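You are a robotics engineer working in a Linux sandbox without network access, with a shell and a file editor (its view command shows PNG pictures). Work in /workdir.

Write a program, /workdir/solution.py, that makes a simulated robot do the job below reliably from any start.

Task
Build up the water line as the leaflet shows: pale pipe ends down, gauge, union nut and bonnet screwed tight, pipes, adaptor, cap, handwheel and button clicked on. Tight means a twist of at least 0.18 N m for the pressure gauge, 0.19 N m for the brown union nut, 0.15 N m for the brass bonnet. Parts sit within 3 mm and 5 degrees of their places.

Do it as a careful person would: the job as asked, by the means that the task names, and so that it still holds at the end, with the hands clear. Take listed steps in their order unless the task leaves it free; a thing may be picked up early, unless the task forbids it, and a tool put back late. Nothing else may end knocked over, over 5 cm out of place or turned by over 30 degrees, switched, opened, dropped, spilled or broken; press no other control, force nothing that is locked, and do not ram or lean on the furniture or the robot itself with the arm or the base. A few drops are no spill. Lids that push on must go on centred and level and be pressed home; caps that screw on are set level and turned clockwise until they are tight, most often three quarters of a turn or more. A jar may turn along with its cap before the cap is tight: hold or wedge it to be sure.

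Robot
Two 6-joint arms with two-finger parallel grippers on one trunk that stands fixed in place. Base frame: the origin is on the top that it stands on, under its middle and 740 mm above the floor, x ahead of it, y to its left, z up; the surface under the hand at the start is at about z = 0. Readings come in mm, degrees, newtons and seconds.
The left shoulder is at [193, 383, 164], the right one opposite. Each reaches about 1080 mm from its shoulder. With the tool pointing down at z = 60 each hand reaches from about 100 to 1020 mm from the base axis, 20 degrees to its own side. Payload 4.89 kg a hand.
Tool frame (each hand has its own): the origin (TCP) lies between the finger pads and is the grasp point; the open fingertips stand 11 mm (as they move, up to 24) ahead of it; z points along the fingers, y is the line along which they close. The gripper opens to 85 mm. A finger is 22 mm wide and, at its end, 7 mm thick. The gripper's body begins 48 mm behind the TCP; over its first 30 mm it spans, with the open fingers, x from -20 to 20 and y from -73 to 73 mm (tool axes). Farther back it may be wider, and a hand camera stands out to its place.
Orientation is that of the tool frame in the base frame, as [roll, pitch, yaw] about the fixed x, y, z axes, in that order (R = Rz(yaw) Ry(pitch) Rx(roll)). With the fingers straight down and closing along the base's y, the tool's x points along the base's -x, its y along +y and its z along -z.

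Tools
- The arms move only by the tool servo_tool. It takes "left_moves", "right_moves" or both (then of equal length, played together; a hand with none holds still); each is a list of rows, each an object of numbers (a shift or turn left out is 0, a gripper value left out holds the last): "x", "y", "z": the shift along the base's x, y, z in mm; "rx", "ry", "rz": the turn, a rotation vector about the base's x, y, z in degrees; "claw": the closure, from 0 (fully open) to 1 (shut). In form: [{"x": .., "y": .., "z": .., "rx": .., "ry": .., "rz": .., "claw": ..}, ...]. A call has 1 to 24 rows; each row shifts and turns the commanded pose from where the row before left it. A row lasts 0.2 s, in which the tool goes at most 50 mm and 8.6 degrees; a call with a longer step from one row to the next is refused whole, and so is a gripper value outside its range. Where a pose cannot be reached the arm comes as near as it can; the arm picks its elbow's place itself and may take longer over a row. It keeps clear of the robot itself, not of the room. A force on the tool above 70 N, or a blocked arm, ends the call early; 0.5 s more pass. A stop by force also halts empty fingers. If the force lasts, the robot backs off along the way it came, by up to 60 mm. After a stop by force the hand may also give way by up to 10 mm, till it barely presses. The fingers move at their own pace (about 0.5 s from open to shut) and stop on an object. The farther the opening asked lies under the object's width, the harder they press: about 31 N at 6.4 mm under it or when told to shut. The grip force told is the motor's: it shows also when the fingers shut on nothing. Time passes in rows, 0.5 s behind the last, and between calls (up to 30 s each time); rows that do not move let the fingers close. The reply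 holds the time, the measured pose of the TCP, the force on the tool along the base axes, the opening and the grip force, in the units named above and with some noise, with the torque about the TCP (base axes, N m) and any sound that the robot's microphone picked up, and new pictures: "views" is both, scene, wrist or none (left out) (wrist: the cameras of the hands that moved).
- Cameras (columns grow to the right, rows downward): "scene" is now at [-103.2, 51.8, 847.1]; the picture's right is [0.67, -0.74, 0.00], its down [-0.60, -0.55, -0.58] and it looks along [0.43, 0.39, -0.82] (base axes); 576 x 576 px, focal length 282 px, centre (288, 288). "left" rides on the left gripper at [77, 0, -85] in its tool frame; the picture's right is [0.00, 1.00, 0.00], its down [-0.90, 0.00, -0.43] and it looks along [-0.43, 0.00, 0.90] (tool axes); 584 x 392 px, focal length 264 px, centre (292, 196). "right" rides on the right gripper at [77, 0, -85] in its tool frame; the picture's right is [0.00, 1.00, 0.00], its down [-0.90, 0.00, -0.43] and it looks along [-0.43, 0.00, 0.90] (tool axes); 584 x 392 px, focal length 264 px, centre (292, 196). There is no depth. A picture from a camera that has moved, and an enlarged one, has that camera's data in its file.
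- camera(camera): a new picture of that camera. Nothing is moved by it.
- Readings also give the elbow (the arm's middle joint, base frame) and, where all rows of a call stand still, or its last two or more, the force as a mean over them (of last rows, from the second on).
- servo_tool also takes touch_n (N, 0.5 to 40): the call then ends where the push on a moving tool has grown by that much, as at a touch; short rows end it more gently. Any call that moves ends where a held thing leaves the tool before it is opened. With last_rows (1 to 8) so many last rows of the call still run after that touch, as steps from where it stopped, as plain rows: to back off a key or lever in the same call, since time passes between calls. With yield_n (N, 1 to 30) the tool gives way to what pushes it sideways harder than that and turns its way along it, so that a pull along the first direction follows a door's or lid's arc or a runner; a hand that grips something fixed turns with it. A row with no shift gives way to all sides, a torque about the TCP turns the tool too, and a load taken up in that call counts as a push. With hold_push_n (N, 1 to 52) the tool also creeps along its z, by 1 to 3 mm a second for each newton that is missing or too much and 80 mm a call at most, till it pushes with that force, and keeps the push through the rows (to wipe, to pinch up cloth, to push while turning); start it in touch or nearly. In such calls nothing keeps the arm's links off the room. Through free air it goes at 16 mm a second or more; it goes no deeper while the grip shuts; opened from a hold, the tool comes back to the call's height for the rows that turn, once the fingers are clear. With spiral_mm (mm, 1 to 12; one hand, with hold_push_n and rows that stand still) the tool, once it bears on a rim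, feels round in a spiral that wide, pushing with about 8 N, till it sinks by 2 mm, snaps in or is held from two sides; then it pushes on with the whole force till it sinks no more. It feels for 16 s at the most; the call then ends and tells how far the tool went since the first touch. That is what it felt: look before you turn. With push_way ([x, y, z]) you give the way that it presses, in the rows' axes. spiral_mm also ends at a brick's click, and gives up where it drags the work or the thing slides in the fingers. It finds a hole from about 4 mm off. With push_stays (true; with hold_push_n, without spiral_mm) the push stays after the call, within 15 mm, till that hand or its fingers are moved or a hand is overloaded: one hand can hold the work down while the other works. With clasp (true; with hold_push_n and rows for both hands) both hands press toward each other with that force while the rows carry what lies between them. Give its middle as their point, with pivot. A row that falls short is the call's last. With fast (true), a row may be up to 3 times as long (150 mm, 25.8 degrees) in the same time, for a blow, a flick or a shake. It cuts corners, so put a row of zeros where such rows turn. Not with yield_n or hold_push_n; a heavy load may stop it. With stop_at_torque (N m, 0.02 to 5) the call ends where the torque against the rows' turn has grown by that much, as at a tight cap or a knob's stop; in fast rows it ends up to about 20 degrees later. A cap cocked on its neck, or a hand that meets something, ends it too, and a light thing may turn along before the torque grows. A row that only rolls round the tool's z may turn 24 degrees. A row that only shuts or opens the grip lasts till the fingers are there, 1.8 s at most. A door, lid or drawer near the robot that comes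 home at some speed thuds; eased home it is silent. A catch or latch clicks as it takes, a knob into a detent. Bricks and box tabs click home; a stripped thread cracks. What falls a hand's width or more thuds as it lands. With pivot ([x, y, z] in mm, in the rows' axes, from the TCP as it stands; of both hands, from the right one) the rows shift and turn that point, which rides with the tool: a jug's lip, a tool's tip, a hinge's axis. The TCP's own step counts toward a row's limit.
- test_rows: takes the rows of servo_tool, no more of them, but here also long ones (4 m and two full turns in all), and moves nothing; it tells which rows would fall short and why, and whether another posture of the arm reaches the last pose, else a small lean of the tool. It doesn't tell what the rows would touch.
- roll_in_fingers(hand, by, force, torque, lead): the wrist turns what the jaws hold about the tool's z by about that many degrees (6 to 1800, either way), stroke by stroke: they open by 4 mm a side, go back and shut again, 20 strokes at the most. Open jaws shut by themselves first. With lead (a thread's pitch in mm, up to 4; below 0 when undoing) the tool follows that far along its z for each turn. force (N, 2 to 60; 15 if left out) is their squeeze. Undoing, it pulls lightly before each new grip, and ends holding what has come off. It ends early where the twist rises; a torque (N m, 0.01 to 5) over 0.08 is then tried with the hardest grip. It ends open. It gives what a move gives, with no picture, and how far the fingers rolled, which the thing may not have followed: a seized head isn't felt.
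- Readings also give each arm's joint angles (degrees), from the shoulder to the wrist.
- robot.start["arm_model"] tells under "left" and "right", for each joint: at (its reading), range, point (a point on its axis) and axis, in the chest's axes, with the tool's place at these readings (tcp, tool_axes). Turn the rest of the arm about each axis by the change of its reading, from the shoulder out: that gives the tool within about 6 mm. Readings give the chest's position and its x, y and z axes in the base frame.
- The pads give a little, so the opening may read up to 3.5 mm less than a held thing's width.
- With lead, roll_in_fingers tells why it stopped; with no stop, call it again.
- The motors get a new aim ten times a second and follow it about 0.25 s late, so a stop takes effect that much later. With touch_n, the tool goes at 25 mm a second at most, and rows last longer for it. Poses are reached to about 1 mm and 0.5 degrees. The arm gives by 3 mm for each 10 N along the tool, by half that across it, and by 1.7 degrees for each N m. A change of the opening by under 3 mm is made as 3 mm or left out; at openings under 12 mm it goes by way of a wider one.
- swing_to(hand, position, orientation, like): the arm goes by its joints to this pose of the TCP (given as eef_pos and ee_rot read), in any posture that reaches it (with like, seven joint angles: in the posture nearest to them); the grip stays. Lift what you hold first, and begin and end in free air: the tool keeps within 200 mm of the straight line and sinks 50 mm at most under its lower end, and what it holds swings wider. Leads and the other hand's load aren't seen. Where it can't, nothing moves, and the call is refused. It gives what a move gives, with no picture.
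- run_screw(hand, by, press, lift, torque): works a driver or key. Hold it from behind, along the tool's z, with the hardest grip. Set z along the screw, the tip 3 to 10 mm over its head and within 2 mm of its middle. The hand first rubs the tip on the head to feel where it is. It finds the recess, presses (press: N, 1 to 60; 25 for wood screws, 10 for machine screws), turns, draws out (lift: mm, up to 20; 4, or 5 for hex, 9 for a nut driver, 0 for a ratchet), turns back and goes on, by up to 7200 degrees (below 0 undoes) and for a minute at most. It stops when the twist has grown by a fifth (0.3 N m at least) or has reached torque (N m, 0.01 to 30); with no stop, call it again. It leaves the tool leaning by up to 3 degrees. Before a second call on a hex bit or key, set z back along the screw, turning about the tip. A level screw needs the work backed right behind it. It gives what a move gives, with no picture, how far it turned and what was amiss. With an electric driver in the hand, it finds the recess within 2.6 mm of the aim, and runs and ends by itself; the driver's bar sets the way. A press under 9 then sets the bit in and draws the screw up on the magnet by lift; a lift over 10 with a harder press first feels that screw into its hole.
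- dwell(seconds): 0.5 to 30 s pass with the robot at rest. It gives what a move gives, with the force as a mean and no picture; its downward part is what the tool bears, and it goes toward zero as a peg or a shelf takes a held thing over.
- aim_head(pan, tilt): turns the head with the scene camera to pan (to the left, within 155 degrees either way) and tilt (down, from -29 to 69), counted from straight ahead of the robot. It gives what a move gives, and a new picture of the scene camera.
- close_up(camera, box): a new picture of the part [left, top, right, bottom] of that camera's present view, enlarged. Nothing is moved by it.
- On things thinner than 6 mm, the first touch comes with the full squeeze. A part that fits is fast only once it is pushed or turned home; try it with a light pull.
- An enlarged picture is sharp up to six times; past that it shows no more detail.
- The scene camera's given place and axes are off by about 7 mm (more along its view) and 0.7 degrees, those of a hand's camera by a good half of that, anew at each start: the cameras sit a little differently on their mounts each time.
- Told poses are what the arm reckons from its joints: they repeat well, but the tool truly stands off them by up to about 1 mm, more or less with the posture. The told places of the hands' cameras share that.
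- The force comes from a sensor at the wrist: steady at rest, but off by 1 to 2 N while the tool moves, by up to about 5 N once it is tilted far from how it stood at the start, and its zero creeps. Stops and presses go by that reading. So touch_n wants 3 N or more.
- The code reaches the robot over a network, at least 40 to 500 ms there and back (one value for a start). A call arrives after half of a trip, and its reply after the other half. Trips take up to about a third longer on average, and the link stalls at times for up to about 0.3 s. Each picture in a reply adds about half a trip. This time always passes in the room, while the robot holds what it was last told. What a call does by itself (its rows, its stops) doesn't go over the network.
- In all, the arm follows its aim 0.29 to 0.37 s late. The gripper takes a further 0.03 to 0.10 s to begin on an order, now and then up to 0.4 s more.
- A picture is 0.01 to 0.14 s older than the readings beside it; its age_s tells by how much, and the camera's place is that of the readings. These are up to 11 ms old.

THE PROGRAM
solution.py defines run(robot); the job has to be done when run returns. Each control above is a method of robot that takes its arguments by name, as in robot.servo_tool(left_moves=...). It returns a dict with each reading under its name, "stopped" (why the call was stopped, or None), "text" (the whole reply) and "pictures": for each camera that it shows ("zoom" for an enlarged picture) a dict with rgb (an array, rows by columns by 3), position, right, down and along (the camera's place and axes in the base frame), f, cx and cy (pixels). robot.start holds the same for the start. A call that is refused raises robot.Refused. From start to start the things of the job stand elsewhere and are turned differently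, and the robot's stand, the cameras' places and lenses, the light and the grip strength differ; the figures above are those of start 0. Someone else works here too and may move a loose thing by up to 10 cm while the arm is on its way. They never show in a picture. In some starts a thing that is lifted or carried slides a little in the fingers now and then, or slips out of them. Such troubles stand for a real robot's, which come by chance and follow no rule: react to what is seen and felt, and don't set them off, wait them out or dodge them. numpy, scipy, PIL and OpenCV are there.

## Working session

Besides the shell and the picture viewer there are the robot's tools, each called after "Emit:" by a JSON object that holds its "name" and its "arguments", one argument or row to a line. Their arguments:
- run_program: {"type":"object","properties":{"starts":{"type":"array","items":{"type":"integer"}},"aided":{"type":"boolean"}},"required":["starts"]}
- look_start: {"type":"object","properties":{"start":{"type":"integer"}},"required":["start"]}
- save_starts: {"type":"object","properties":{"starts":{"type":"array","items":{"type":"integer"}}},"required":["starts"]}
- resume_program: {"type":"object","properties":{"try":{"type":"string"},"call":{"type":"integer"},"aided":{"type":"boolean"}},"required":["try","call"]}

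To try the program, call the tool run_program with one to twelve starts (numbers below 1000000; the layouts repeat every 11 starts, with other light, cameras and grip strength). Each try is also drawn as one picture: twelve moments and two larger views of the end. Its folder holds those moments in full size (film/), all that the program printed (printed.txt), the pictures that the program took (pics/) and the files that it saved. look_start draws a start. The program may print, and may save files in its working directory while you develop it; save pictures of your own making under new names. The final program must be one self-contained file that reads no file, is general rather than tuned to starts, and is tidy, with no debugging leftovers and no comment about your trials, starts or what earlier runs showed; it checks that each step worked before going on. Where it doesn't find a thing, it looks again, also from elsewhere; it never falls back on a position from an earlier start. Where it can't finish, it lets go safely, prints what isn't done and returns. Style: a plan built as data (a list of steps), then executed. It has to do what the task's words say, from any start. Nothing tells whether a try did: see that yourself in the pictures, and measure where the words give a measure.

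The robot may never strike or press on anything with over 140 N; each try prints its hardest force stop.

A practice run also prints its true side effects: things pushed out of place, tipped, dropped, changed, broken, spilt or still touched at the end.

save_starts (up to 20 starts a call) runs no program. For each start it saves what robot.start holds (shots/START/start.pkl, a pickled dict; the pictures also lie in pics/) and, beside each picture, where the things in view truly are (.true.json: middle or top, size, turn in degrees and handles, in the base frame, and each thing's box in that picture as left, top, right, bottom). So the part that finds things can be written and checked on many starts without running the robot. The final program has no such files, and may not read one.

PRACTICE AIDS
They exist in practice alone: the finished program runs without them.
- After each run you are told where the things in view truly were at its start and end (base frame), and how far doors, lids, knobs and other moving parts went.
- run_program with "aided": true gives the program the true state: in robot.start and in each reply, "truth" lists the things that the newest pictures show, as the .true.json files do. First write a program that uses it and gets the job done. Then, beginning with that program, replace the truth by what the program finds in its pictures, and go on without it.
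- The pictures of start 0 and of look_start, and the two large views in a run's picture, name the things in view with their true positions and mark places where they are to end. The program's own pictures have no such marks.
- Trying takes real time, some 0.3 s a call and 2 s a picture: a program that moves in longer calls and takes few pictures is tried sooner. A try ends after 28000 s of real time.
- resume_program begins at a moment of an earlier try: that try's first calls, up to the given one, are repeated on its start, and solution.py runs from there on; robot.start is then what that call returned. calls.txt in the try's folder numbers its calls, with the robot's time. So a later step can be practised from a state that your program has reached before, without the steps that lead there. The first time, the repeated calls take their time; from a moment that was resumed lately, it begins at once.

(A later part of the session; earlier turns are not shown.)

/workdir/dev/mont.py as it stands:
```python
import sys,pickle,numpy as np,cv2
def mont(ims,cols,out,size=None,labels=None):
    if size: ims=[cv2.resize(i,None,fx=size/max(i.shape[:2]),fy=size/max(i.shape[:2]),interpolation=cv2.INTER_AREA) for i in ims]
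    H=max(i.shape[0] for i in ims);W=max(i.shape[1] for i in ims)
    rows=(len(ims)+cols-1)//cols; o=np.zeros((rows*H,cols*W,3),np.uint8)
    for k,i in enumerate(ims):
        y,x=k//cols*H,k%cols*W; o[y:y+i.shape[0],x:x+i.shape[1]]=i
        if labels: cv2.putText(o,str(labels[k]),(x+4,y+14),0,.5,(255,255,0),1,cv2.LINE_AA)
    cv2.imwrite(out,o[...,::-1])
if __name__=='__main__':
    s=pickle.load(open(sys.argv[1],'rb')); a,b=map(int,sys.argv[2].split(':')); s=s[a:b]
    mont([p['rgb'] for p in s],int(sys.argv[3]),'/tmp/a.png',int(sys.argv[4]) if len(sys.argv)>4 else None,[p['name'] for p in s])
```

View /workdir/runs/047_start1020/film.png

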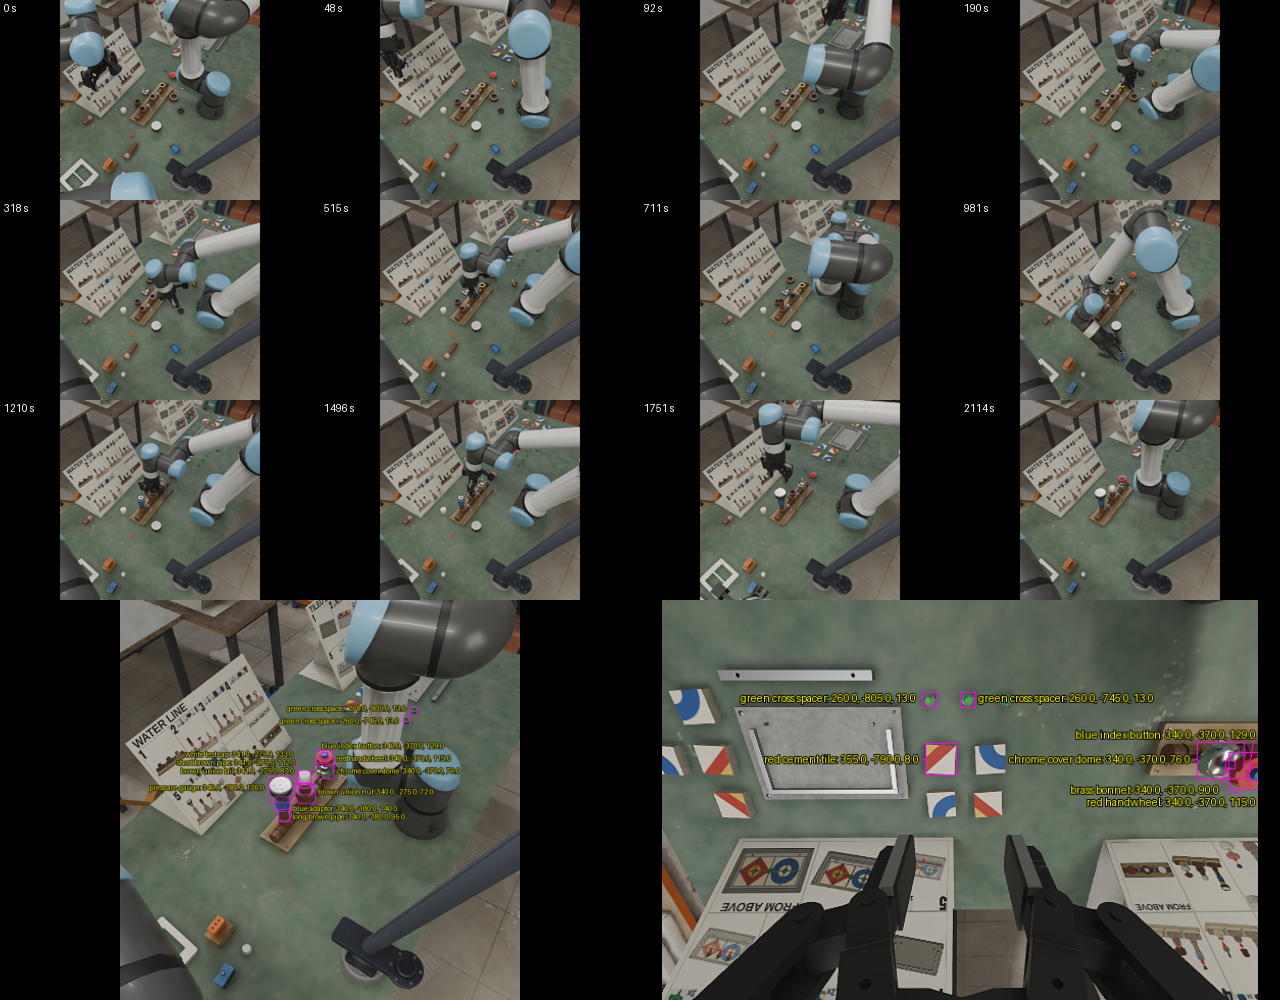

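Emit:
{"name": "run_program", "arguments": {
  "starts": [1021,1022,1023,1024]
}}

```text
start 1021: the program ran to its end; ended at 2423 s after 1164 calls; force stops 0; side effects: none; picture: runs/048_start1021/film.png
truly, at the start (base frame, mm): orange strainer washer middle [315.0, 683.0, 8.0], turned 167.0 degrees; black union gasket middle [369.0, 626.0, 6.0], turned 176.0 degrees; brown union tail middle [161.0, 707.0, 18.0], turned -108.0 degrees; brass jumper middle [396.0, 385.0, 15.0], turned -40.0 degrees; chrome cover dome middle [436.0, 309.0, 12.0], turned -98.0 degrees; long brown pipe middle [102.0, 611.0, 13.0], turned -127.0 degrees; blue adaptor middle [423.0, 456.0, 17.0], turned 61.0 degrees; brass bonnet middle [276.0, 314.0, 14.0], turned -170.0 degrees; brown union nut middle [263.0, 501.0, 12.0], turned 28.0 degrees; pressure gauge middle [468.0, 585.0, 23.0], turned -36.0 degrees; short brown pipe middle [405.0, 745.0, 13.0], turned 19.0 degrees; red handwheel middle [433.0, 117.0, 11.0], turned 110.0 degrees; white test cap middle [225.0, 386.0, 13.0], turned 125.0 degrees; blue index button middle [133.0, 240.0, 7.0], turned -47.0 degrees; blue dimmer module middle [230.0, 890.0, 21.0], turned -85.0 degrees; white switch module middle [230.0, 970.0, 15.0], turned -96.0 degrees
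truly, at the end (base frame, mm): orange strainer washer middle [340.0, 520.0, 158.0], turned -82.0 degrees; black union gasket middle [340.0, 425.0, 69.0], turned 150.0 degrees; brown union tail middle [341.0, 424.0, 87.0], turned 179.0 degrees; chrome cover dome middle [341.0, 330.0, 76.0], turned -98.0 degrees; long brown pipe middle [340.0, 520.0, 95.0], turned -147.0 degrees; blue adaptor middle [340.0, 520.0, 140.0], turned 127.0 degrees; brown union nut middle [340.0, 425.0, 72.0], turned 20.0 degrees; pressure gauge middle [340.0, 520.0, 176.0], turned -61.0 degrees; short brown pipe middle [341.0, 424.0, 112.0], turned 153.0 degrees; red handwheel middle [340.0, 330.0, 115.0], turned 140.0 degrees; white test cap middle [341.0, 424.0, 133.0], turned 65.0 degrees; blue index button middle [340.0, 330.0, 129.0], turned -16.0 degrees; orange socket tester middle [300.0, 825.0, 35.0], turned -90.0 degrees; white dimmer knob middle [230.0, 820.0, 8.0], turned -90.0 degrees; blue dimmer module middle [230.0, 890.0, 21.0], turned -85.0 degrees; white cover plate middle [385.0, 935.0, 6.0], turned -95.0 degrees
The brass jumper sits within 1.2 mm and 0.3 degrees.
The black union gasket sits within 0.7 mm and 0.3 degrees.
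Looking again: the move stopped in row 6 (left hand): the held thing left the tool.
Looking again: the long brown pipe met something over its spot.
The long brown pipe has clicked on.
The long brown pipe sits within 0.7 mm and 0.3 degrees.
The brass bonnet is tight, at 0.25 N m.
The brass bonnet sits within 0.8 mm and 1.2 degrees.
The brown union tail sits within 1.3 mm and 0.4 degrees.
The blue adaptor has clicked on.
The blue adaptor sits within 0.7 mm and 0.4 degrees.
The chrome cover dome sits within 0.9 mm and 0.2 degrees.
The brown union nut is tight, at 0.30 N m.
The brown union nut sits within 0.5 mm and 0.5 degrees.
Looking again: the move stopped in row 3 (left hand): the held thing left the tool.
Looking again: the move stopped in row 1 (left hand): the held thing left the tool.
The orange strainer washer sits within 1.2 mm and 1.1 degrees.
The pressure gauge is tight, at 0.42 N m.
The pressure gauge sits within 1.1 mm and 0.2 degrees.
The red handwheel has clicked on.
The red handwheel sits within 0.5 mm and 0.2 degrees.
The short brown pipe has clicked on.
The short brown pipe sits within 0.8 mm and 0.9 degrees.
The blue index button has clicked on.
The blue index button sits within 0.9 mm and 0.2 degrees.
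The white test cap has clicked on.
The white test cap sits within 0.8 mm and 0.3 degrees.
The water line is built.

start 1022: the program ran to its end; ended at 1615 s after 774 calls; force stops 0; side effects: none; picture: runs/048_start1022/film.png
truly, at the start (base frame, mm): orange strainer washer middle [179.0, -48.0, 8.0], turned 36.0 degrees; black union gasket middle [211.0, -167.0, 6.0], turned -14.0 degrees; brown union tail middle [164.0, -484.0, 18.0], turned -16.0 degrees; brass jumper middle [393.0, -402.0, 15.0], turned -42.0 degrees; chrome cover dome middle [392.0, -338.0, 12.0], turned -54.0 degrees; long brown pipe middle [280.0, -8.0, 13.0], turned -62.0 degrees; blue adaptor middle [125.0, -197.0, 17.0], turned 155.0 degrees; brown union nut middle [404.0, -197.0, 12.0], turned -179.0 degrees; pressure gauge middle [74.0, -291.0, 23.0], turned -72.0 degrees; short brown pipe middle [422.0, -267.0, 13.0], turned 4.0 degrees; red handwheel middle [206.0, -324.0, 11.0], turned -149.0 degrees; white test cap middle [331.0, -157.0, 13.0], turned -142.0 degrees; blue index button middle [275.0, -669.0, 7.0], turned 75.0 degrees; blue cement tile middle [305.0, -755.0, 8.0], turned 94.0 degrees; red cement tile middle [305.0, -840.0, 8.0], turned 177.0 degrees; green cross spacer middle [210.0, -795.0, 13.0], turned -78.0 degrees
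truly, at the end (base frame, mm): brown union tail middle [290.0, -325.0, 87.0], turned 43.0 degrees; brass jumper middle [289.0, -421.0, 69.0], turned -45.0 degrees; chrome cover dome middle [289.0, -420.0, 76.0], turned -84.0 degrees; long brown pipe middle [290.0, -230.0, 95.0], turned 34.0 degrees; blue adaptor middle [290.0, -230.0, 140.0], turned -51.0 degrees; brass bonnet middle [290.0, -420.0, 90.0], turned -172.0 degrees; brown union nut middle [290.0, -325.0, 72.0], turned 160.0 degrees; pressure gauge middle [290.0, -230.0, 176.0], turned -135.0 degrees; short brown pipe middle [290.0, -325.0, 112.0], turned -116.0 degrees; red handwheel middle [290.0, -420.0, 115.0], turned 96.0 degrees; white test cap middle [290.0, -325.0, 133.0], turned 171.0 degrees; blue index button middle [290.0, -420.0, 129.0], turned 105.0 degrees; blue cement tile middle [305.0, -755.0, 8.0], turned 94.0 degrees; green cross spacer middle [210.0, -735.0, 13.0], turned -66.0 degrees; red cement tile middle [305.0, -840.0, 8.0], turned 177.0 degrees; green cross spacer middle [210.0, -795.0, 13.0], turned -78.0 degrees
The brass jumper sits within 0.8 mm and 0.3 degrees.
The black union gasket sits within 0.6 mm and 0.3 degrees.
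The long brown pipe has clicked on.
The long brown pipe sits within 0.7 mm and 0.4 degrees.
The brass bonnet is tight, at 0.24 N m.
The brass bonnet sits within 0.8 mm and 0.4 degrees.
The brown union tail sits within 0.8 mm and 0.2 degrees.
The blue adaptor has clicked on.
The blue adaptor sits within 1.0 mm and 1.3 degrees.
The chrome cover dome sits within 0.9 mm and 0.2 degrees.
The brown union nut is tight, at 0.32 N m.
The brown union nut sits within 0.4 mm and 0.3 degrees.
The orange strainer washer sits within 0.9 mm and 0.7 degrees.
The pressure gauge is tight, at 0.31 N m.
The pressure gauge sits within 0.7 mm and 0.1 degrees.
The red handwheel has clicked on.
The red handwheel sits within 0.2 mm and 0.3 degrees.
The short brown pipe has clicked on.
The short brown pipe sits within 0.9 mm and 1.1 degrees.
The blue index button has clicked on.
The blue index button sits within 0.3 mm and 0.3 degrees.
The white test cap has clicked on.
The white test cap sits within 0.5 mm and 0.2 degrees.
The water line is built.

start 1023: the program ran to its end; ended at 1555 s after 721 calls; force stops 0; side effects: none; picture: runs/048_start1023/film.png
truly, at the start (base frame, mm): orange strainer washer middle [411.0, 508.0, 8.0], turned 0.0 degrees; black union gasket middle [147.0, 696.0, 6.0], turned 123.0 degrees; brown union tail middle [179.0, 589.0, 18.0], turned -28.0 degrees; brass jumper middle [232.0, 317.0, 15.0], turned 106.0 degrees; chrome cover dome middle [61.0, 264.0, 12.0], turned 90.0 degrees; long brown pipe middle [256.0, 608.0, 13.0], turned -121.0 degrees; blue adaptor middle [367.0, 322.0, 17.0], turned -54.0 degrees; brass bonnet middle [367.0, 94.0, 13.0], turned -74.0 degrees; brown union nut middle [222.0, 141.0, 12.0],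 turned -81.0 degrees; pressure gauge middle [344.0, 712.0, 23.0], turned -81.0 degrees; red handwheel middle [361.0, 197.0, 11.0], turned -62.0 degrees; white test cap middle [525.0, 608.0, 13.0], turned 73.0 degrees; blue index button middle [290.0, 118.0, 7.0], turned -40.0 degrees; red cement tile middle [390.0, -55.0, 8.0], turned -85.0 degrees; white cover plate middle [335.0, 885.0, 6.0], turned -95.0 degrees; orange socket tester middle [250.0, 775.0, 35.0], turned -90.0 degrees
truly, at the end (base frame, mm): orange strainer washer middle [289.0, 470.0, 158.0], turned 38.0 degrees; brown union tail middle [289.0, 375.0, 87.0], turned -87.0 degrees; chrome cover dome middle [290.0, 281.0, 76.0], turned 165.0 degrees; long brown pipe middle [290.0, 470.0, 95.0], turned 107.0 degrees; blue adaptor middle [290.0, 470.0, 140.0], turned 77.0 degrees; brown union nut middle [290.0, 375.0, 72.0], turned -10.0 degrees; pressure gauge middle [290.0, 470.0, 176.0], turned -118.0 degrees; short brown pipe middle [289.0, 375.0, 112.0], turned 94.0 degrees; red handwheel middle [290.0, 280.0, 115.0], turned -38.0 degrees; white test cap middle [289.0, 375.0, 133.0], turned -17.0 degrees; blue index button middle [290.0, 280.0, 129.0], turned -8.0 degrees; orange socket tester middle [250.0, 775.0, 35.0], turned -90.0 degrees; white dimmer knob middle [180.0, 770.0, 8.0], turned -90.0 degrees; white cover plate middle [335.0, 885.0, 6.0], turned -95.0 degrees
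The brass jumper sits within 0.3 mm and 0.3 degrees.
The black union gasket sits within 0.7 mm and 0.2 degrees.
The long brown pipe has clicked on.
The long brown pipe sits within 0.7 mm and 0.6 degrees.
The brass bonnet is tight, at 0.26 N m.
The brass bonnet sits within 1.3 mm and 0.7 degrees.
The brown union tail sits within 0.9 mm and 0.2 degrees.
The blue adaptor has clicked on.
The blue adaptor sits within 0.5 mm and 0.7 degrees.
The chrome cover dome sits within 0.9 mm and 0.8 degrees.
The brown union nut is tight, at 0.31 N m.
The brown union nut sits within 0.5 mm and 0.5 degrees.
The orange strainer washer sits within 0.6 mm and 1.5 degrees.
The pressure gauge is tight, at 0.36 N m.
The pressure gauge sits within 0.8 mm and 0.8 degrees.
The red handwheel has clicked on.
The red handwheel sits within 0.6 mm and 0.2 degrees.
The short brown pipe has clicked on.
The short brown pipe sits within 1.3 mm and 1.0 degrees.
The blue index button has clicked on.
The blue index button sits within 0.4 mm and 0.3 degrees.
The white test cap has clicked on.
The white test cap sits within 0.9 mm and 0.3 degrees.
The water line is built.

start 1024: the program ran to its end; ended at 1640 s after 760 calls; force stops 0; side effects: none; picture: runs/048_start1024/film.png
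truly, at the start (base frame, mm): orange strainer washer middle [276.0, 2.0, 8.0], turned -152.0 degrees; black union gasket middle [150.0, -320.0, 6.0], turned 3.0 degrees; brown union tail middle [206.0, -276.0, 18.0], turned 173.0 degrees; brass jumper middle [516.0, -544.0, 15.0], turned -32.0 degrees; chrome cover dome middle [433.0, -477.0, 12.0], turned -3.0 degrees; long brown pipe middle [244.0, -218.0, 13.0], turned 174.0 degrees; blue adaptor middle [364.0, 103.0, 17.0], turned -6.0 degrees; brass bonnet middle [239.0, -348.0, 13.0], turned 88.0 degrees; brown union nut middle [289.0, -459.0, 12.0], turned -53.0 degrees; pressure gauge middle [281.0, -64.0, 23.0], turned -1.0 degrees; short brown pipe middle [123.0, -129.0, 13.0], turned 74.0 degrees; red handwheel middle [306.0, -564.0, 11.0], turned 5.0 degrees; white test cap middle [413.0, -150.0, 13.0], turned 119.0 degrees; blue index button middle [456.0, -418.0, 7.0], turned 9.0 degrees; green cross spacer middle [260.0, -805.0, 13.0], turned -90.0 degrees; green cross spacer middle [260.0, -745.0, 13.0], turned -78.0 degrees
truly, at the end (base frame, mm): orange strainer washer middle [340.0, -179.0, 158.0], turned 173.0 degrees; brown union tail middle [339.0, -275.0, 87.0], turned 100.0 degrees; brass jumper middle [340.0, -371.0, 69.0], turned -17.0 degrees; chrome cover dome middle [339.0, -370.0, 76.0], turned 13.0 degrees; long brown pipe middle [340.0, -180.0, 95.0], turned -74.0 degrees; blue adaptor middle [340.0, -180.0, 140.0], turned 94.0 degrees; brass bonnet middle [340.0, -370.0, 90.0], turned 175.0 degrees; brown union nut middle [340.0, -275.0, 72.0], turned -51.0 degrees; pressure gauge middle [340.0, -180.0, 176.0], turned -37.0 degrees; short brown pipe middle [339.0, -275.0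, 112.0], turned 3.0 degrees; red handwheel middle [340.0, -370.0, 115.0], turned 49.0 degrees; white test cap middle [339.0, -275.0, 133.0], turned -61.0 degrees; blue index button middle [340.0, -370.0, 129.0], turned 9.0 degrees; green cross spacer middle [260.0, -745.0, 13.0], turned -78.0 degrees; green cross spacer middle [260.0, -805.0, 13.0], turned -90.0 degrees; red cement tile middle [355.0, -790.0, 8.0], turned 177.0 degrees
The brass jumper sits within 1.2 mm and 0.2 degrees.
The black union gasket sits within 0.7 mm and 0.2 degrees.
The long brown pipe has clicked on.
The long brown pipe sits within 0.5 mm and 0.1 degrees.
The brass bonnet is tight, at 0.24 N m.
The brass bonnet sits within 1.1 mm and 0.4 degrees.
The brown union tail sits within 0.8 mm and 0.3 degrees.
The blue adaptor has clicked on.
The blue adaptor sits within 0.5 mm and 0.6 degrees.
The chrome cover dome sits within 1.2 mm and 0.5 degrees.
The brown union nut is tight, at 0.30 N m.
The brown union nut sits within 0.1 mm and 0.2 degrees.
The orange strainer washer sits within 1.1 mm and 1.1 degrees.
The pressure gauge is tight, at 0.29 N m.
The pressure gauge sits within 0.4 mm and 0.3 degrees.
The red handwheel has clicked on.
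The red handwheel sits within 0.5 mm and 0.3 degrees.
The short brown pipe has clicked on.
The short brown pipe sits within 1.2 mm and 1.0 degrees.
The blue index button has clicked on.
The blue index button sits within 0.5 mm and 0.2 degrees.
The white test cap has clicked on.
The white test cap sits within 0.6 mm and 0.5 degrees.
The water line is built.
```

View /workdir/runs/048_start1021/film.png

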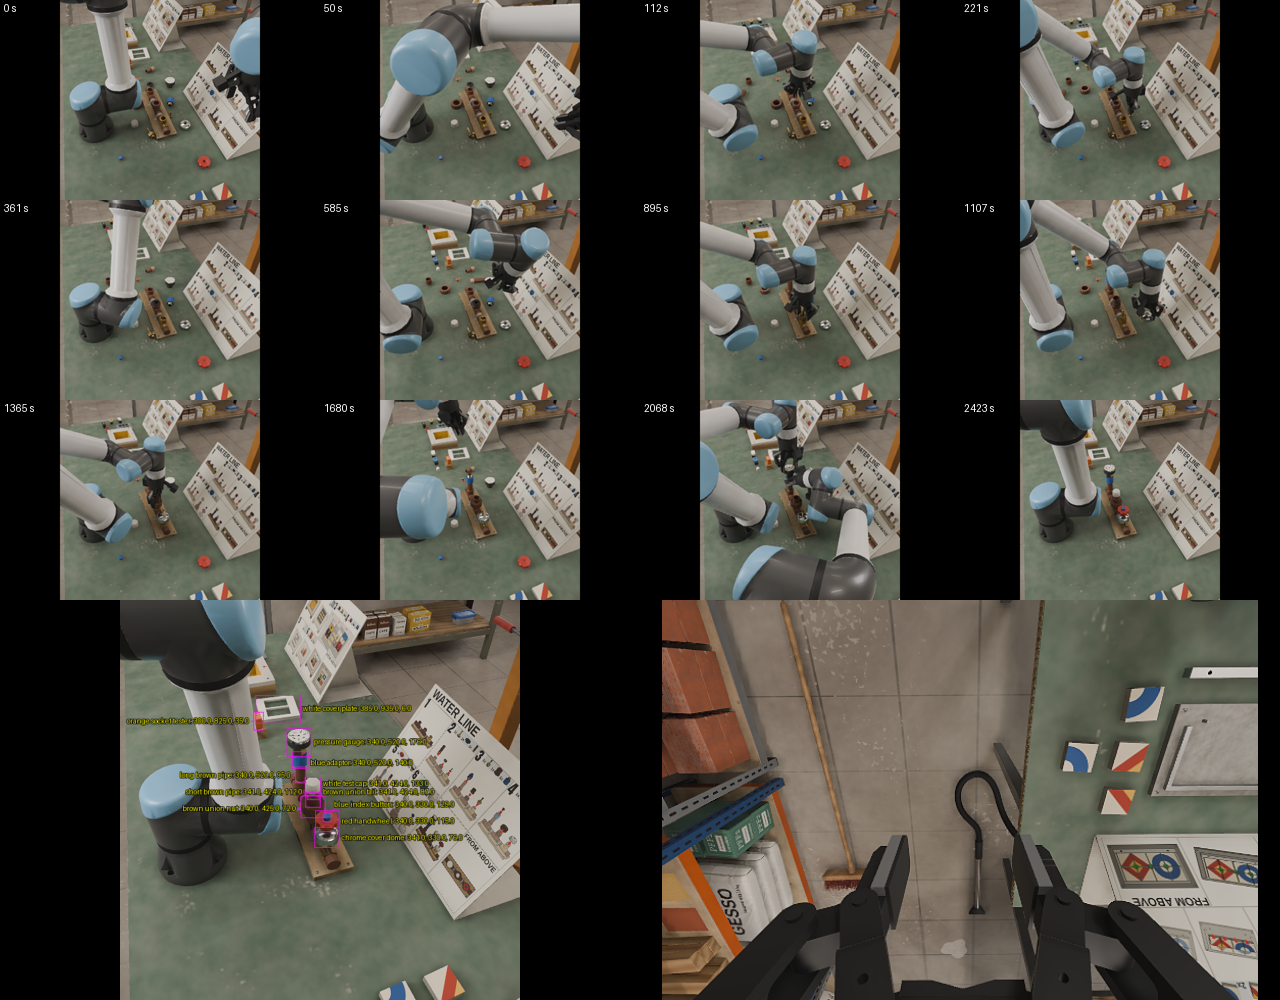

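Emit:
{"name": "run_program", "arguments": {
  "starts": [1025,1026,1027,1028]
}}

```text
start 1025: the program ran to its end; ended at 1854 s after 853 calls; force stops 0; side effects: none; picture: runs/049_start1025/film.png
truly, at the start (base frame, mm): orange strainer washer middle [433.0, 422.0, 8.0], turned 84.0 degrees; black union gasket middle [247.0, 202.0, 6.0], turned -83.0 degrees; brown union tail middle [150.0, 290.0, 18.0], turned 38.0 degrees; brass jumper middle [450.0, 346.0, 15.0], turned 103.0 degrees; chrome cover dome middle [238.0, 288.0, 12.0], turned -12.0 degrees; long brown pipe middle [391.0, 619.0, 13.0], turned -56.0 degrees; blue adaptor middle [401.0, 493.0, 17.0], turned -155.0 degrees; brass bonnet middle [268.0, 117.0, 13.0], turned 101.0 degrees; brown union nut middle [239.0, 461.0, 12.0], turned -41.0 degrees; pressure gauge middle [295.0, 601.0, 23.0], turned 128.0 degrees; short brown pipe middle [422.0, 249.0, 13.0], turned 14.0 degrees; red handwheel middle [353.0, 132.0, 11.0], turned 1.0 degrees; white test cap middle [225.0, 621.0, 13.0], turned -84.0 degrees; blue index button middle [404.0, 377.0, 7.0], turned 155.0 degrees; orange socket tester middle [300.0, 725.0, 35.0], turned -90.0 degrees; blue dimmer module middle [230.0, 790.0, 21.0], turned -85.0 degrees
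truly, at the end (base frame, mm): orange strainer washer middle [340.0, 419.0, 158.0], turned 78.0 degrees; brown union tail middle [340.0, 324.0, 87.0], turned 68.0 degrees; brass jumper middle [341.0, 230.0, 69.0], turned 89.0 degrees; long brown pipe middle [340.0, 420.0, 95.0], turned 102.0 degrees; blue adaptor middle [340.0, 420.0, 140.0], turned -35.0 degrees; brown union nut middle [340.0, 325.0, 72.0], turned -61.0 degrees; pressure gauge middle [340.0, 420.0, 176.0], turned 74.0 degrees; short brown pipe middle [340.0, 324.0, 112.0], turned -138.0 degrees; white test cap middle [340.0, 324.0, 133.0], turned 157.0 degrees; blue index button middle [340.0, 230.0, 129.0], turned 124.0 degrees; orange socket tester middle [300.0, 725.0, 35.0], turned -90.0 degrees; blue dimmer module middle [230.0, 790.0, 21.0], turned -85.0 degrees; white dimmer knob middle [230.0, 720.0, 8.0], turned -90.0 degrees; white switch module middle [230.0, 870.0, 15.0], turned -96.0 degrees; white cover plate middle [385.0, 835.0, 6.0], turned -95.0 degrees
The brass jumper sits within 0.7 mm and 0.1 degrees.
The black union gasket sits within 0.3 mm and 0.0 degrees.
The long brown pipe has clicked on.
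The long brown pipe sits within 0.2 mm and 0.2 degrees.
The brass bonnet is tight, at 0.25 N m.
The brass bonnet sits within 0.9 mm and 0.6 degrees.
The brown union tail sits within 0.6 mm and 0.3 degrees.
The blue adaptor has clicked on.
The blue adaptor sits within 0.5 mm and 0.4 degrees.
The chrome cover dome sits within 0.9 mm and 0.2 degrees.
The brown union nut is tight, at 0.30 N m.
The brown union nut sits within 0.4 mm and 0.1 degrees.
The orange strainer washer sits within 1.2 mm and 0.7 degrees.
The pressure gauge is tight, at 0.30 N m.
The pressure gauge sits within 0.7 mm and 0.4 degrees.
The red handwheel has clicked on.
The red handwheel sits within 0.3 mm and 0.0 degrees.
Looking again: the move stopped in row 6 (left hand): the held thing left the tool.
The short brown pipe has clicked on.
The short brown pipe sits within 0.9 mm and 1.1 degrees.
The blue index button has clicked on.
The blue index button sits within 0.2 mm and 0.1 degrees.
The white test cap has clicked on.
The white test cap sits within 0.7 mm and 0.4 degrees.
The water line is built.

start 1026: the program ran to its end; ended at 1641 s after 813 calls; force stops 0; side effects: none; picture: runs/049_start1026/film.png
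truly, at the start (base frame, mm): orange strainer washer middle [455.0, 592.0, 8.0], turned 113.0 degrees; black union gasket middle [148.0, 701.0, 6.0], turned -169.0 degrees; brown union tail middle [259.0, 472.0, 18.0], turned -50.0 degrees; brass jumper middle [429.0, 325.0, 15.0], turned 18.0 degrees; chrome cover dome middle [363.0, 152.0, 12.0], turned 156.0 degrees; long brown pipe middle [162.0, 565.0, 13.0], turned -80.0 degrees; blue adaptor middle [280.0, 622.0, 17.0], turned 104.0 degrees; brass bonnet middle [241.0, 331.0, 13.0], turned 24.0 degrees; brown union nut middle [420.0, 430.0, 12.0], turned -82.0 degrees; pressure gauge middle [335.0, 703.0, 23.0], turned 38.0 degrees; short brown pipe middle [516.0, 672.0, 13.0], turned 165.0 degrees; red handwheel middle [388.0, 244.0, 11.0], turned 34.0 degrees; white test cap middle [396.0, 795.0, 13.0], turned -67.0 degrees; blue cement tile middle [355.0, -5.0, 8.0], turned 94.0 degrees; red cement tile middle [440.0, -5.0, 8.0], turned -85.0 degrees; green cross spacer middle [260.0, 15.0, 13.0], turned -66.0 degrees
truly, at the end (base frame, mm): orange strainer washer middle [340.0, 520.0, 158.0], turned 142.0 degrees; black union gasket middle [340.0, 425.0, 69.0], turned 144.0 degrees; brown union tail middle [340.0, 424.0, 87.0], turned -80.0 degrees; brass jumper middle [341.0, 330.0, 69.0], turned 19.0 degrees; chrome cover dome middle [340.0, 331.0, 76.0], turned -174.0 degrees; long brown pipe middle [340.0, 520.0, 95.0], turned 73.0 degrees; blue adaptor middle [340.0, 520.0, 140.0], turned 146.0 degrees; brass bonnet middle [340.0, 330.0, 90.0], turned 8.0 degrees; brown union nut middle [340.0, 425.0, 72.0], turned -74.0 degrees; pressure gauge middle [340.0, 520.0, 176.0], turned 6.0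 degrees; short brown pipe middle [340.0, 424.0, 112.0], turned 24.0 degrees; red handwheel middle [340.0, 330.0, 115.0], turned 52.0 degrees; white test cap middle [340.0, 424.0, 133.0], turned -53.0 degrees; blue index button middle [340.0, 330.0, 129.0], turned -64.0 degrees; orange socket tester middle [300.0, 825.0, 35.0], turned -90.0 degrees; white dimmer knob middle [230.0, 820.0, 8.0], turned -90.0 degrees
The brass jumper sits within 1.0 mm and 0.6 degrees.
The black union gasket sits within 0.2 mm and 0.5 degrees.
The long brown pipe has clicked on.
The long brown pipe sits within 0.7 mm and 0.8 degrees.
The brass bonnet is tight, at 0.24 N m.
The brass bonnet sits within 1.0 mm and 1.1 degrees.
The brown union tail sits within 0.3 mm and 0.4 degrees.
The blue adaptor has clicked on.
The blue adaptor sits within 0.7 mm and 0.9 degrees.
The chrome cover dome sits within 1.3 mm and 0.3 degrees.
The brown union nut is tight, at 0.30 N m.
The brown union nut sits within 0.5 mm and 0.2 degrees.
The orange strainer washer sits within 0.3 mm and 0.9 degrees.
The pressure gauge is tight, at 0.28 N m.
The pressure gauge sits within 1.0 mm and 0.3 degrees.
The red handwheel has clicked on.
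The red handwheel sits within 0.4 mm and 0.3 degrees.
The short brown pipe has clicked on.
The short brown pipe sits within 0.5 mm and 0.7 degrees.
The blue index button has clicked on.
The blue index button sits within 0.3 mm and 0.2 degrees.
Looking again: the fingers missed the white test cap.
The white test cap has clicked on.
The white test cap sits within 0.5 mm and 0.4 degrees.
The water line is built.

start 1027: the program ran to its end; ended at 1419 s after 686 calls; force stops 0; side effects: none; picture: runs/049_start1027/film.png
truly, at the start (base frame, mm): orange strainer washer middle [200.0, 426.0, 8.0], turned 19.0 degrees; black union gasket middle [383.0, 627.0, 6.0], turned -105.0 degrees; brown union tail middle [448.0, 521.0, 18.0], turned -169.0 degrees; brass jumper middle [499.0, 126.0, 15.0], turned -22.0 degrees; chrome cover dome middle [417.0, 343.0, 12.0], turned 93.0 degrees; long brown pipe middle [245.0, 618.0, 13.0], turned -107.0 degrees; blue adaptor middle [312.0, 686.0, 17.0], turned 155.0 degrees; brass bonnet middle [162.0, 341.0, 13.0], turned -5.0 degrees; brown union nut middle [408.0, 209.0, 12.0], turned -40.0 degrees; pressure gauge middle [77.0, 682.0, 23.0], turned -165.0 degrees; short brown pipe middle [249.0, 744.0, 13.0], turned 107.0 degrees; white test cap middle [577.0, 663.0, 13.0], turned 128.0 degrees; blue index button middle [224.0, 325.0, 7.0], turned 114.0 degrees; red cement tile middle [440.0, -5.0, 8.0], turned -85.0 degrees; orange socket tester middle [300.0, 825.0, 35.0], turned -90.0 degrees; blue cement tile middle [355.0, -5.0, 8.0], turned 94.0 degrees
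truly, at the end (base frame, mm): black union gasket middle [340.0, 425.0, 69.0], turned -136.0 degrees; brown union tail middle [340.0, 424.0, 87.0], turned -167.0 degrees; chrome cover dome middle [340.0, 330.0, 76.0], turned 79.0 degrees; long brown pipe middle [340.0, 520.0, 95.0], turned 91.0 degrees; blue adaptor middle [340.0, 520.0, 140.0], turned 23.0 degrees; brown union nut middle [340.0, 425.0, 72.0], turned 12.0 degrees; pressure gauge middle [340.0, 520.0, 176.0], turned 103.0 degrees; short brown pipe middle [340.0, 424.0, 112.0], turned 73.0 degrees; red handwheel middle [340.0, 330.0, 115.0], turned 152.0 degrees; white test cap middle [340.0, 424.0, 133.0], turned 159.0 degrees; blue index button middle [340.0, 330.0, 129.0], turned 111.0 degrees; orange socket tester middle [300.0, 825.0, 35.0], turned -90.0 degrees; white dimmer knob middle [230.0, 820.0, 8.0], turned -90.0 degrees; blue dimmer module middle [230.0, 890.0, 21.0], turned -85.0 degrees; white cover plate middle [385.0, 935.0, 6.0], turned -95.0 degrees; white switch module middle [230.0, 970.0, 15.0], turned -96.0 degrees
The brass jumper sits within 0.4 mm and 0.2 degrees.
The black union gasket sits within 0.1 mm and 0.3 degrees.
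The long brown pipe has clicked on.
The long brown pipe sits within 0.6 mm and 0.2 degrees.
The brass bonnet is tight, at 0.24 N m.
The brass bonnet sits within 1.2 mm and 1.0 degrees.
The brown union tail sits within 0.6 mm and 0.1 degrees.
The blue adaptor has clicked on.
The blue adaptor sits within 0.6 mm and 0.3 degrees.
The chrome cover dome sits within 0.7 mm and 0.1 degrees.
The brown union nut is tight, at 0.35 N m.
The brown union nut sits within 0.5 mm and 0.2 degrees.
The orange strainer washer sits within 0.3 mm and 0.6 degrees.
The pressure gauge is tight, at 0.28 N m.
The pressure gauge sits within 0.6 mm and 0.6 degrees.
The red handwheel has clicked on.
The red handwheel sits within 0.4 mm and 0.0 degrees.
The short brown pipe has clicked on.
The short brown pipe sits within 0.9 mm and 1.1 degrees.
The blue index button has clicked on.
The blue index button sits within 0.1 mm and 0.2 degrees.
The white test cap has clicked on.
The white test cap sits within 0.5 mm and 0.2 degrees.
The water line is built.

start 1028: the program ran to its end; ended at 1857 s after 965 calls; force stops 0; side effects: none; picture: runs/049_start1028/film.png
truly, at the start (base frame, mm): orange strainer washer middle [475.0, 490.0, 8.0], turned 168.0 degrees; black union gasket middle [403.0, 503.0, 6.0], turned -70.0 degrees; brown union tail middle [344.0, 634.0, 18.0], turned -17.0 degrees; brass jumper middle [407.0, 274.0, 15.0], turned 95.0 degrees; chrome cover dome middle [219.0, 141.0, 12.0], turned -123.0 degrees; long brown pipe middle [298.0, 744.0, 13.0], turned 79.0 degrees; blue adaptor middle [465.0, 640.0, 17.0], turned 85.0 degrees; brass bonnet middle [518.0, 125.0, 13.0], turned 47.0 degrees; brown union nut middle [263.0, 529.0, 12.0],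 turned 106.0 degrees; pressure gauge middle [152.0, 650.0, 23.0], turned -35.0 degrees; short brown pipe middle [467.0, 354.0, 13.0], turned -153.0 degrees; red handwheel middle [271.0, 381.0, 11.0], turned -10.0 degrees; white test cap middle [232.0, 636.0, 13.0], turned -93.0 degrees; blue index button middle [293.0, 160.0, 7.0], turned -154.0 degrees; orange socket tester middle [300.0, 825.0, 35.0], turned -90.0 degrees; red cement tile middle [440.0, -5.0, 8.0], turned -85.0 degrees
truly, at the end (base frame, mm): orange strainer washer middle [340.0, 520.0, 158.0], turned 114.0 degrees; black union gasket middle [340.0, 425.0, 69.0], turned -74.0 degrees; brown union tail middle [341.0, 425.0, 87.0], turned -47.0 degrees; chrome cover dome middle [341.0, 329.0, 76.0], turned -76.0 degrees; long brown pipe middle [340.0, 520.0, 95.0], turned -34.0 degrees; blue adaptor middle [340.0, 520.0, 140.0], turned -177.0 degrees; brown union nut middle [340.0, 425.0, 72.0], turned 68.0 degrees; short brown pipe middle [341.0, 425.0, 112.0], turned 96.0 degrees; red handwheel middle [340.0, 330.0, 115.0], turned -37.0 degrees; white test cap middle [341.0, 425.0, 133.0], turned -128.0 degrees; blue index button middle [340.0, 330.0, 129.0], turned -124.0 degrees; orange socket tester middle [300.0, 825.0, 35.0], turned -90.0 degrees; white dimmer knob middle [230.0, 820.0, 8.0], turned -90.0 degrees; blue dimmer module middle [230.0, 890.0, 21.0], turned -85.0 degrees; white cover plate middle [385.0, 935.0, 6.0], turned -95.0 degrees; white switch module middle [230.0, 970.0, 15.0], turned -96.0 degrees
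The brass jumper sits within 0.8 mm and 0.6 degrees.
The black union gasket sits within 0.4 mm and 0.1 degrees.
The long brown pipe has clicked on.
The long brown pipe sits within 0.8 mm and 0.1 degrees.
The brass bonnet is tight, at 0.26 N m.
The brass bonnet sits within 1.4 mm and 1.6 degrees.
The brown union tail sits within 0.8 mm and 0.2 degrees.
Looking again: the move stopped in row 24 (left hand): the held thing left the tool.
The blue adaptor has clicked on.
The blue adaptor sits within 0.7 mm and 0.2 degrees.
The chrome cover dome sits within 0.9 mm and 0.1 degrees.
The brown union nut is tight, at 0.30 N m.
The brown union nut sits within 0.5 mm and 0.0 degrees.
The orange strainer washer sits within 0.7 mm and 0.6 degrees.
The pressure gauge is tight, at 0.31 N m.
The pressure gauge sits within 0.8 mm and 0.5 degrees.
The red handwheel has clicked on.
The red handwheel sits within 0.5 mm and 0.4 degrees.
The short brown pipe has clicked on.
The short brown pipe sits within 0.8 mm and 1.2 degrees.
The blue index button has clicked on.
The blue index button sits within 0.3 mm and 0.2 degrees.
Looking again: the white test cap can't be made out in the fingers.
The white test cap has clicked on.
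The white test cap sits within 0.9 mm and 0.1 degrees.
The water line is built.
```

```bash
cd /workdir; ls runs/049_start1028 runs/049_start1028/film; ls runs/049_start1028/pics | tail -8; ls runs/049_start1028/pics | wc -l; tail -12 runs/049_start1028/calls.txt | cut -c1-220
```

```text
runs/049_start1028:
calls.txt
film
film.png
pics
printed.txt
solution.py

runs/049_start1028/film:
00_0s.png
01_46s.png
02_91s.png
03_179s.png
04_292s.png
05_457s.png
06_635s.png
07_872s.png
08_1073s.png
09_1322s.png
10_1546s.png
11_1857s.png
996_zoom.json
996_zoom.png
997_zoom.json
997_zoom.png
998_zoom.json
998_zoom.png
999_zoom.json
999_zoom.png
534
954 1829.6 s servo_tool
955 1835.1 s servo_tool
956 1836.5 s servo_tool
957 1839.4 s servo_tool
958 1840.9 s servo_tool
959 1842.8 s servo_tool
960 1847.0 s servo_tool
961 1847.1 s close_up
962 1851.5 s servo_tool
963 1851.6 s close_up
964 1852.9 s servo_tool
965 1857.1 s servo_tool
```

View /workdir/runs/049_start1028/film.png

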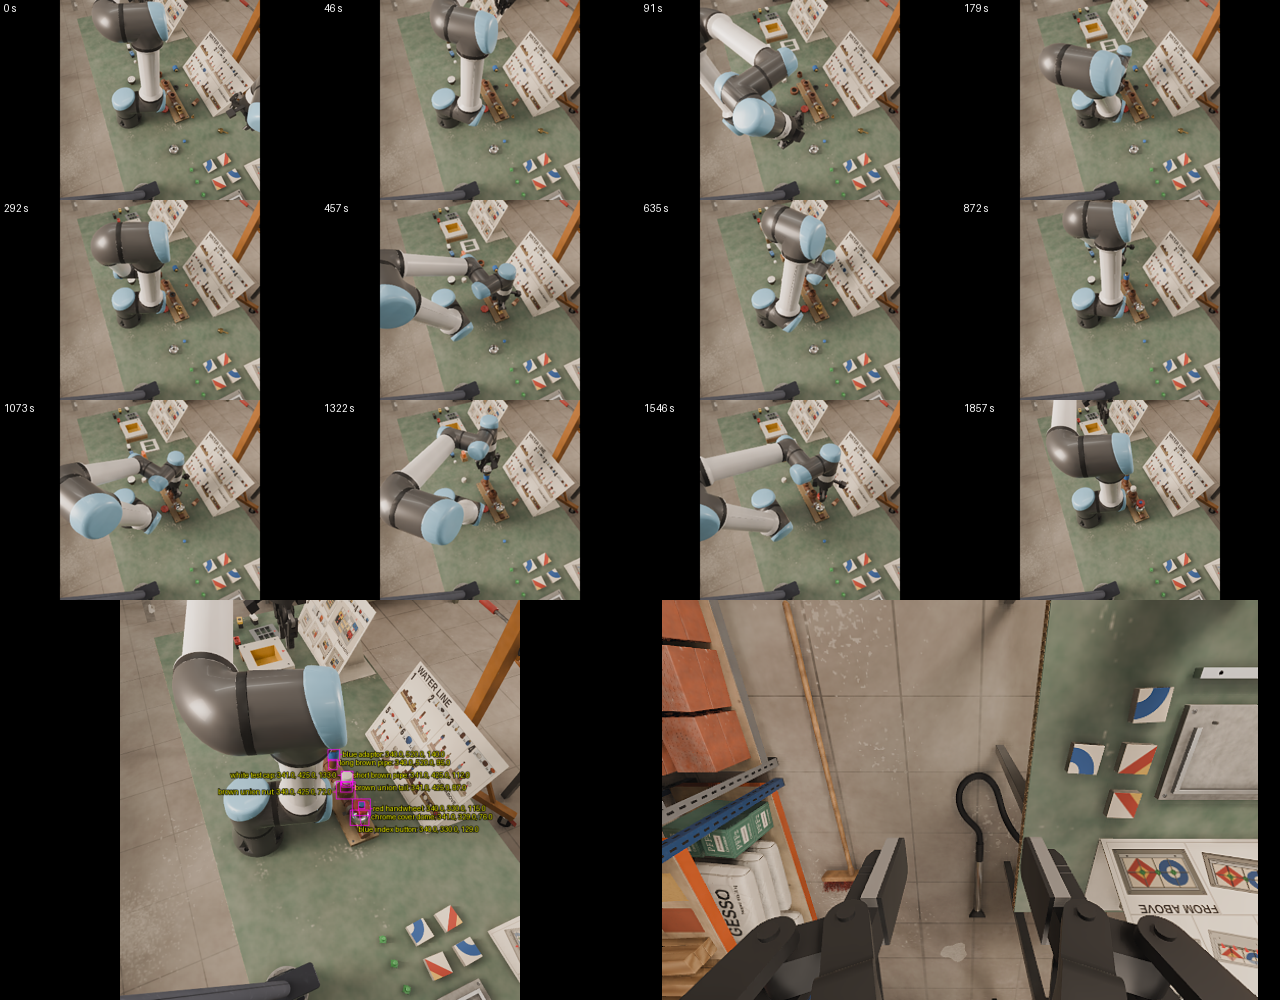

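```bash
cd /workdir; cat dev/cl.py; ls runs/049_start1028/pics | sed 's/.*_//' | sort | uniq -c; ls runs/049_start1028/pics | sort -n | tail -12; cat runs/049_start1028/pics/$(ls runs/049_start1028/pics | sort -n | grep json | tail -1)
```

```text
"close looks of a run between two picture numbers"
import sys,glob,json,numpy as np,cv2
from mont import mont
run,a,b=sys.argv[1],int(sys.argv[2]),int(sys.argv[3])
F=sorted(glob.glob(f'/workdir/runs/{run}/pics/*_zoom.json'),key=lambda f:int(f.split('/')[-1].split('_')[0])); J=[json.load(open(f)) for f in F]
ims=[];lab=[]
for f,j in zip(F,J):
    n=int(f.split('/')[-1].split('_')[0])
    if a<=n<=b and not (abs(j['f']/J[0]['f']-1)<.002 and j['position'][2]>400):
        ray=np.array(j['along'])+np.array(j['right'])*(292-j['cx'])/j['f']+np.array(j['down'])*(196-j['cy'])/j['f']; p=np.array(j['position']); c=p+ray*(6-p[2])/ray[2]
        print(n,'eye',p.round(),'looks at',c[:2].round(),'along',np.round(j['along'],2),'right',np.round(j['right'],2)); ims.append(cv2.resize(cv2.imread(f[:-4]+'png')[:,60:-60,::-1],None,fx=.8,fy=.8)); lab.append(str(n))
mont(ims,4,'/tmp/a.png',labels=lab)
      1 left.json
      1 left.png
      1 right.json
      1 right.png
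      1 scene.json
      1 scene.png
    264 zoom.json
    264 zoom.png
1004_zoom.json
1004_zoom.png
1008_zoom.json
1008_zoom.png
1016_zoom.json
1016_zoom.png
1017_zoom.json
1017_zoom.png
1025_zoom.json
1025_zoom.png
1027_zoom.json
1027_zoom.png
{"position": [338.0, 262.6, 224.8], "right": [-1.0, -0.0059, -0.0036], "down": [-0.006, 0.4978, 0.8672], "along": [-0.0034, 0.8672, -0.4978], "f": 1151.7, "cx": 296.4, "cy": 191.6, "age_s": 0.052}
```

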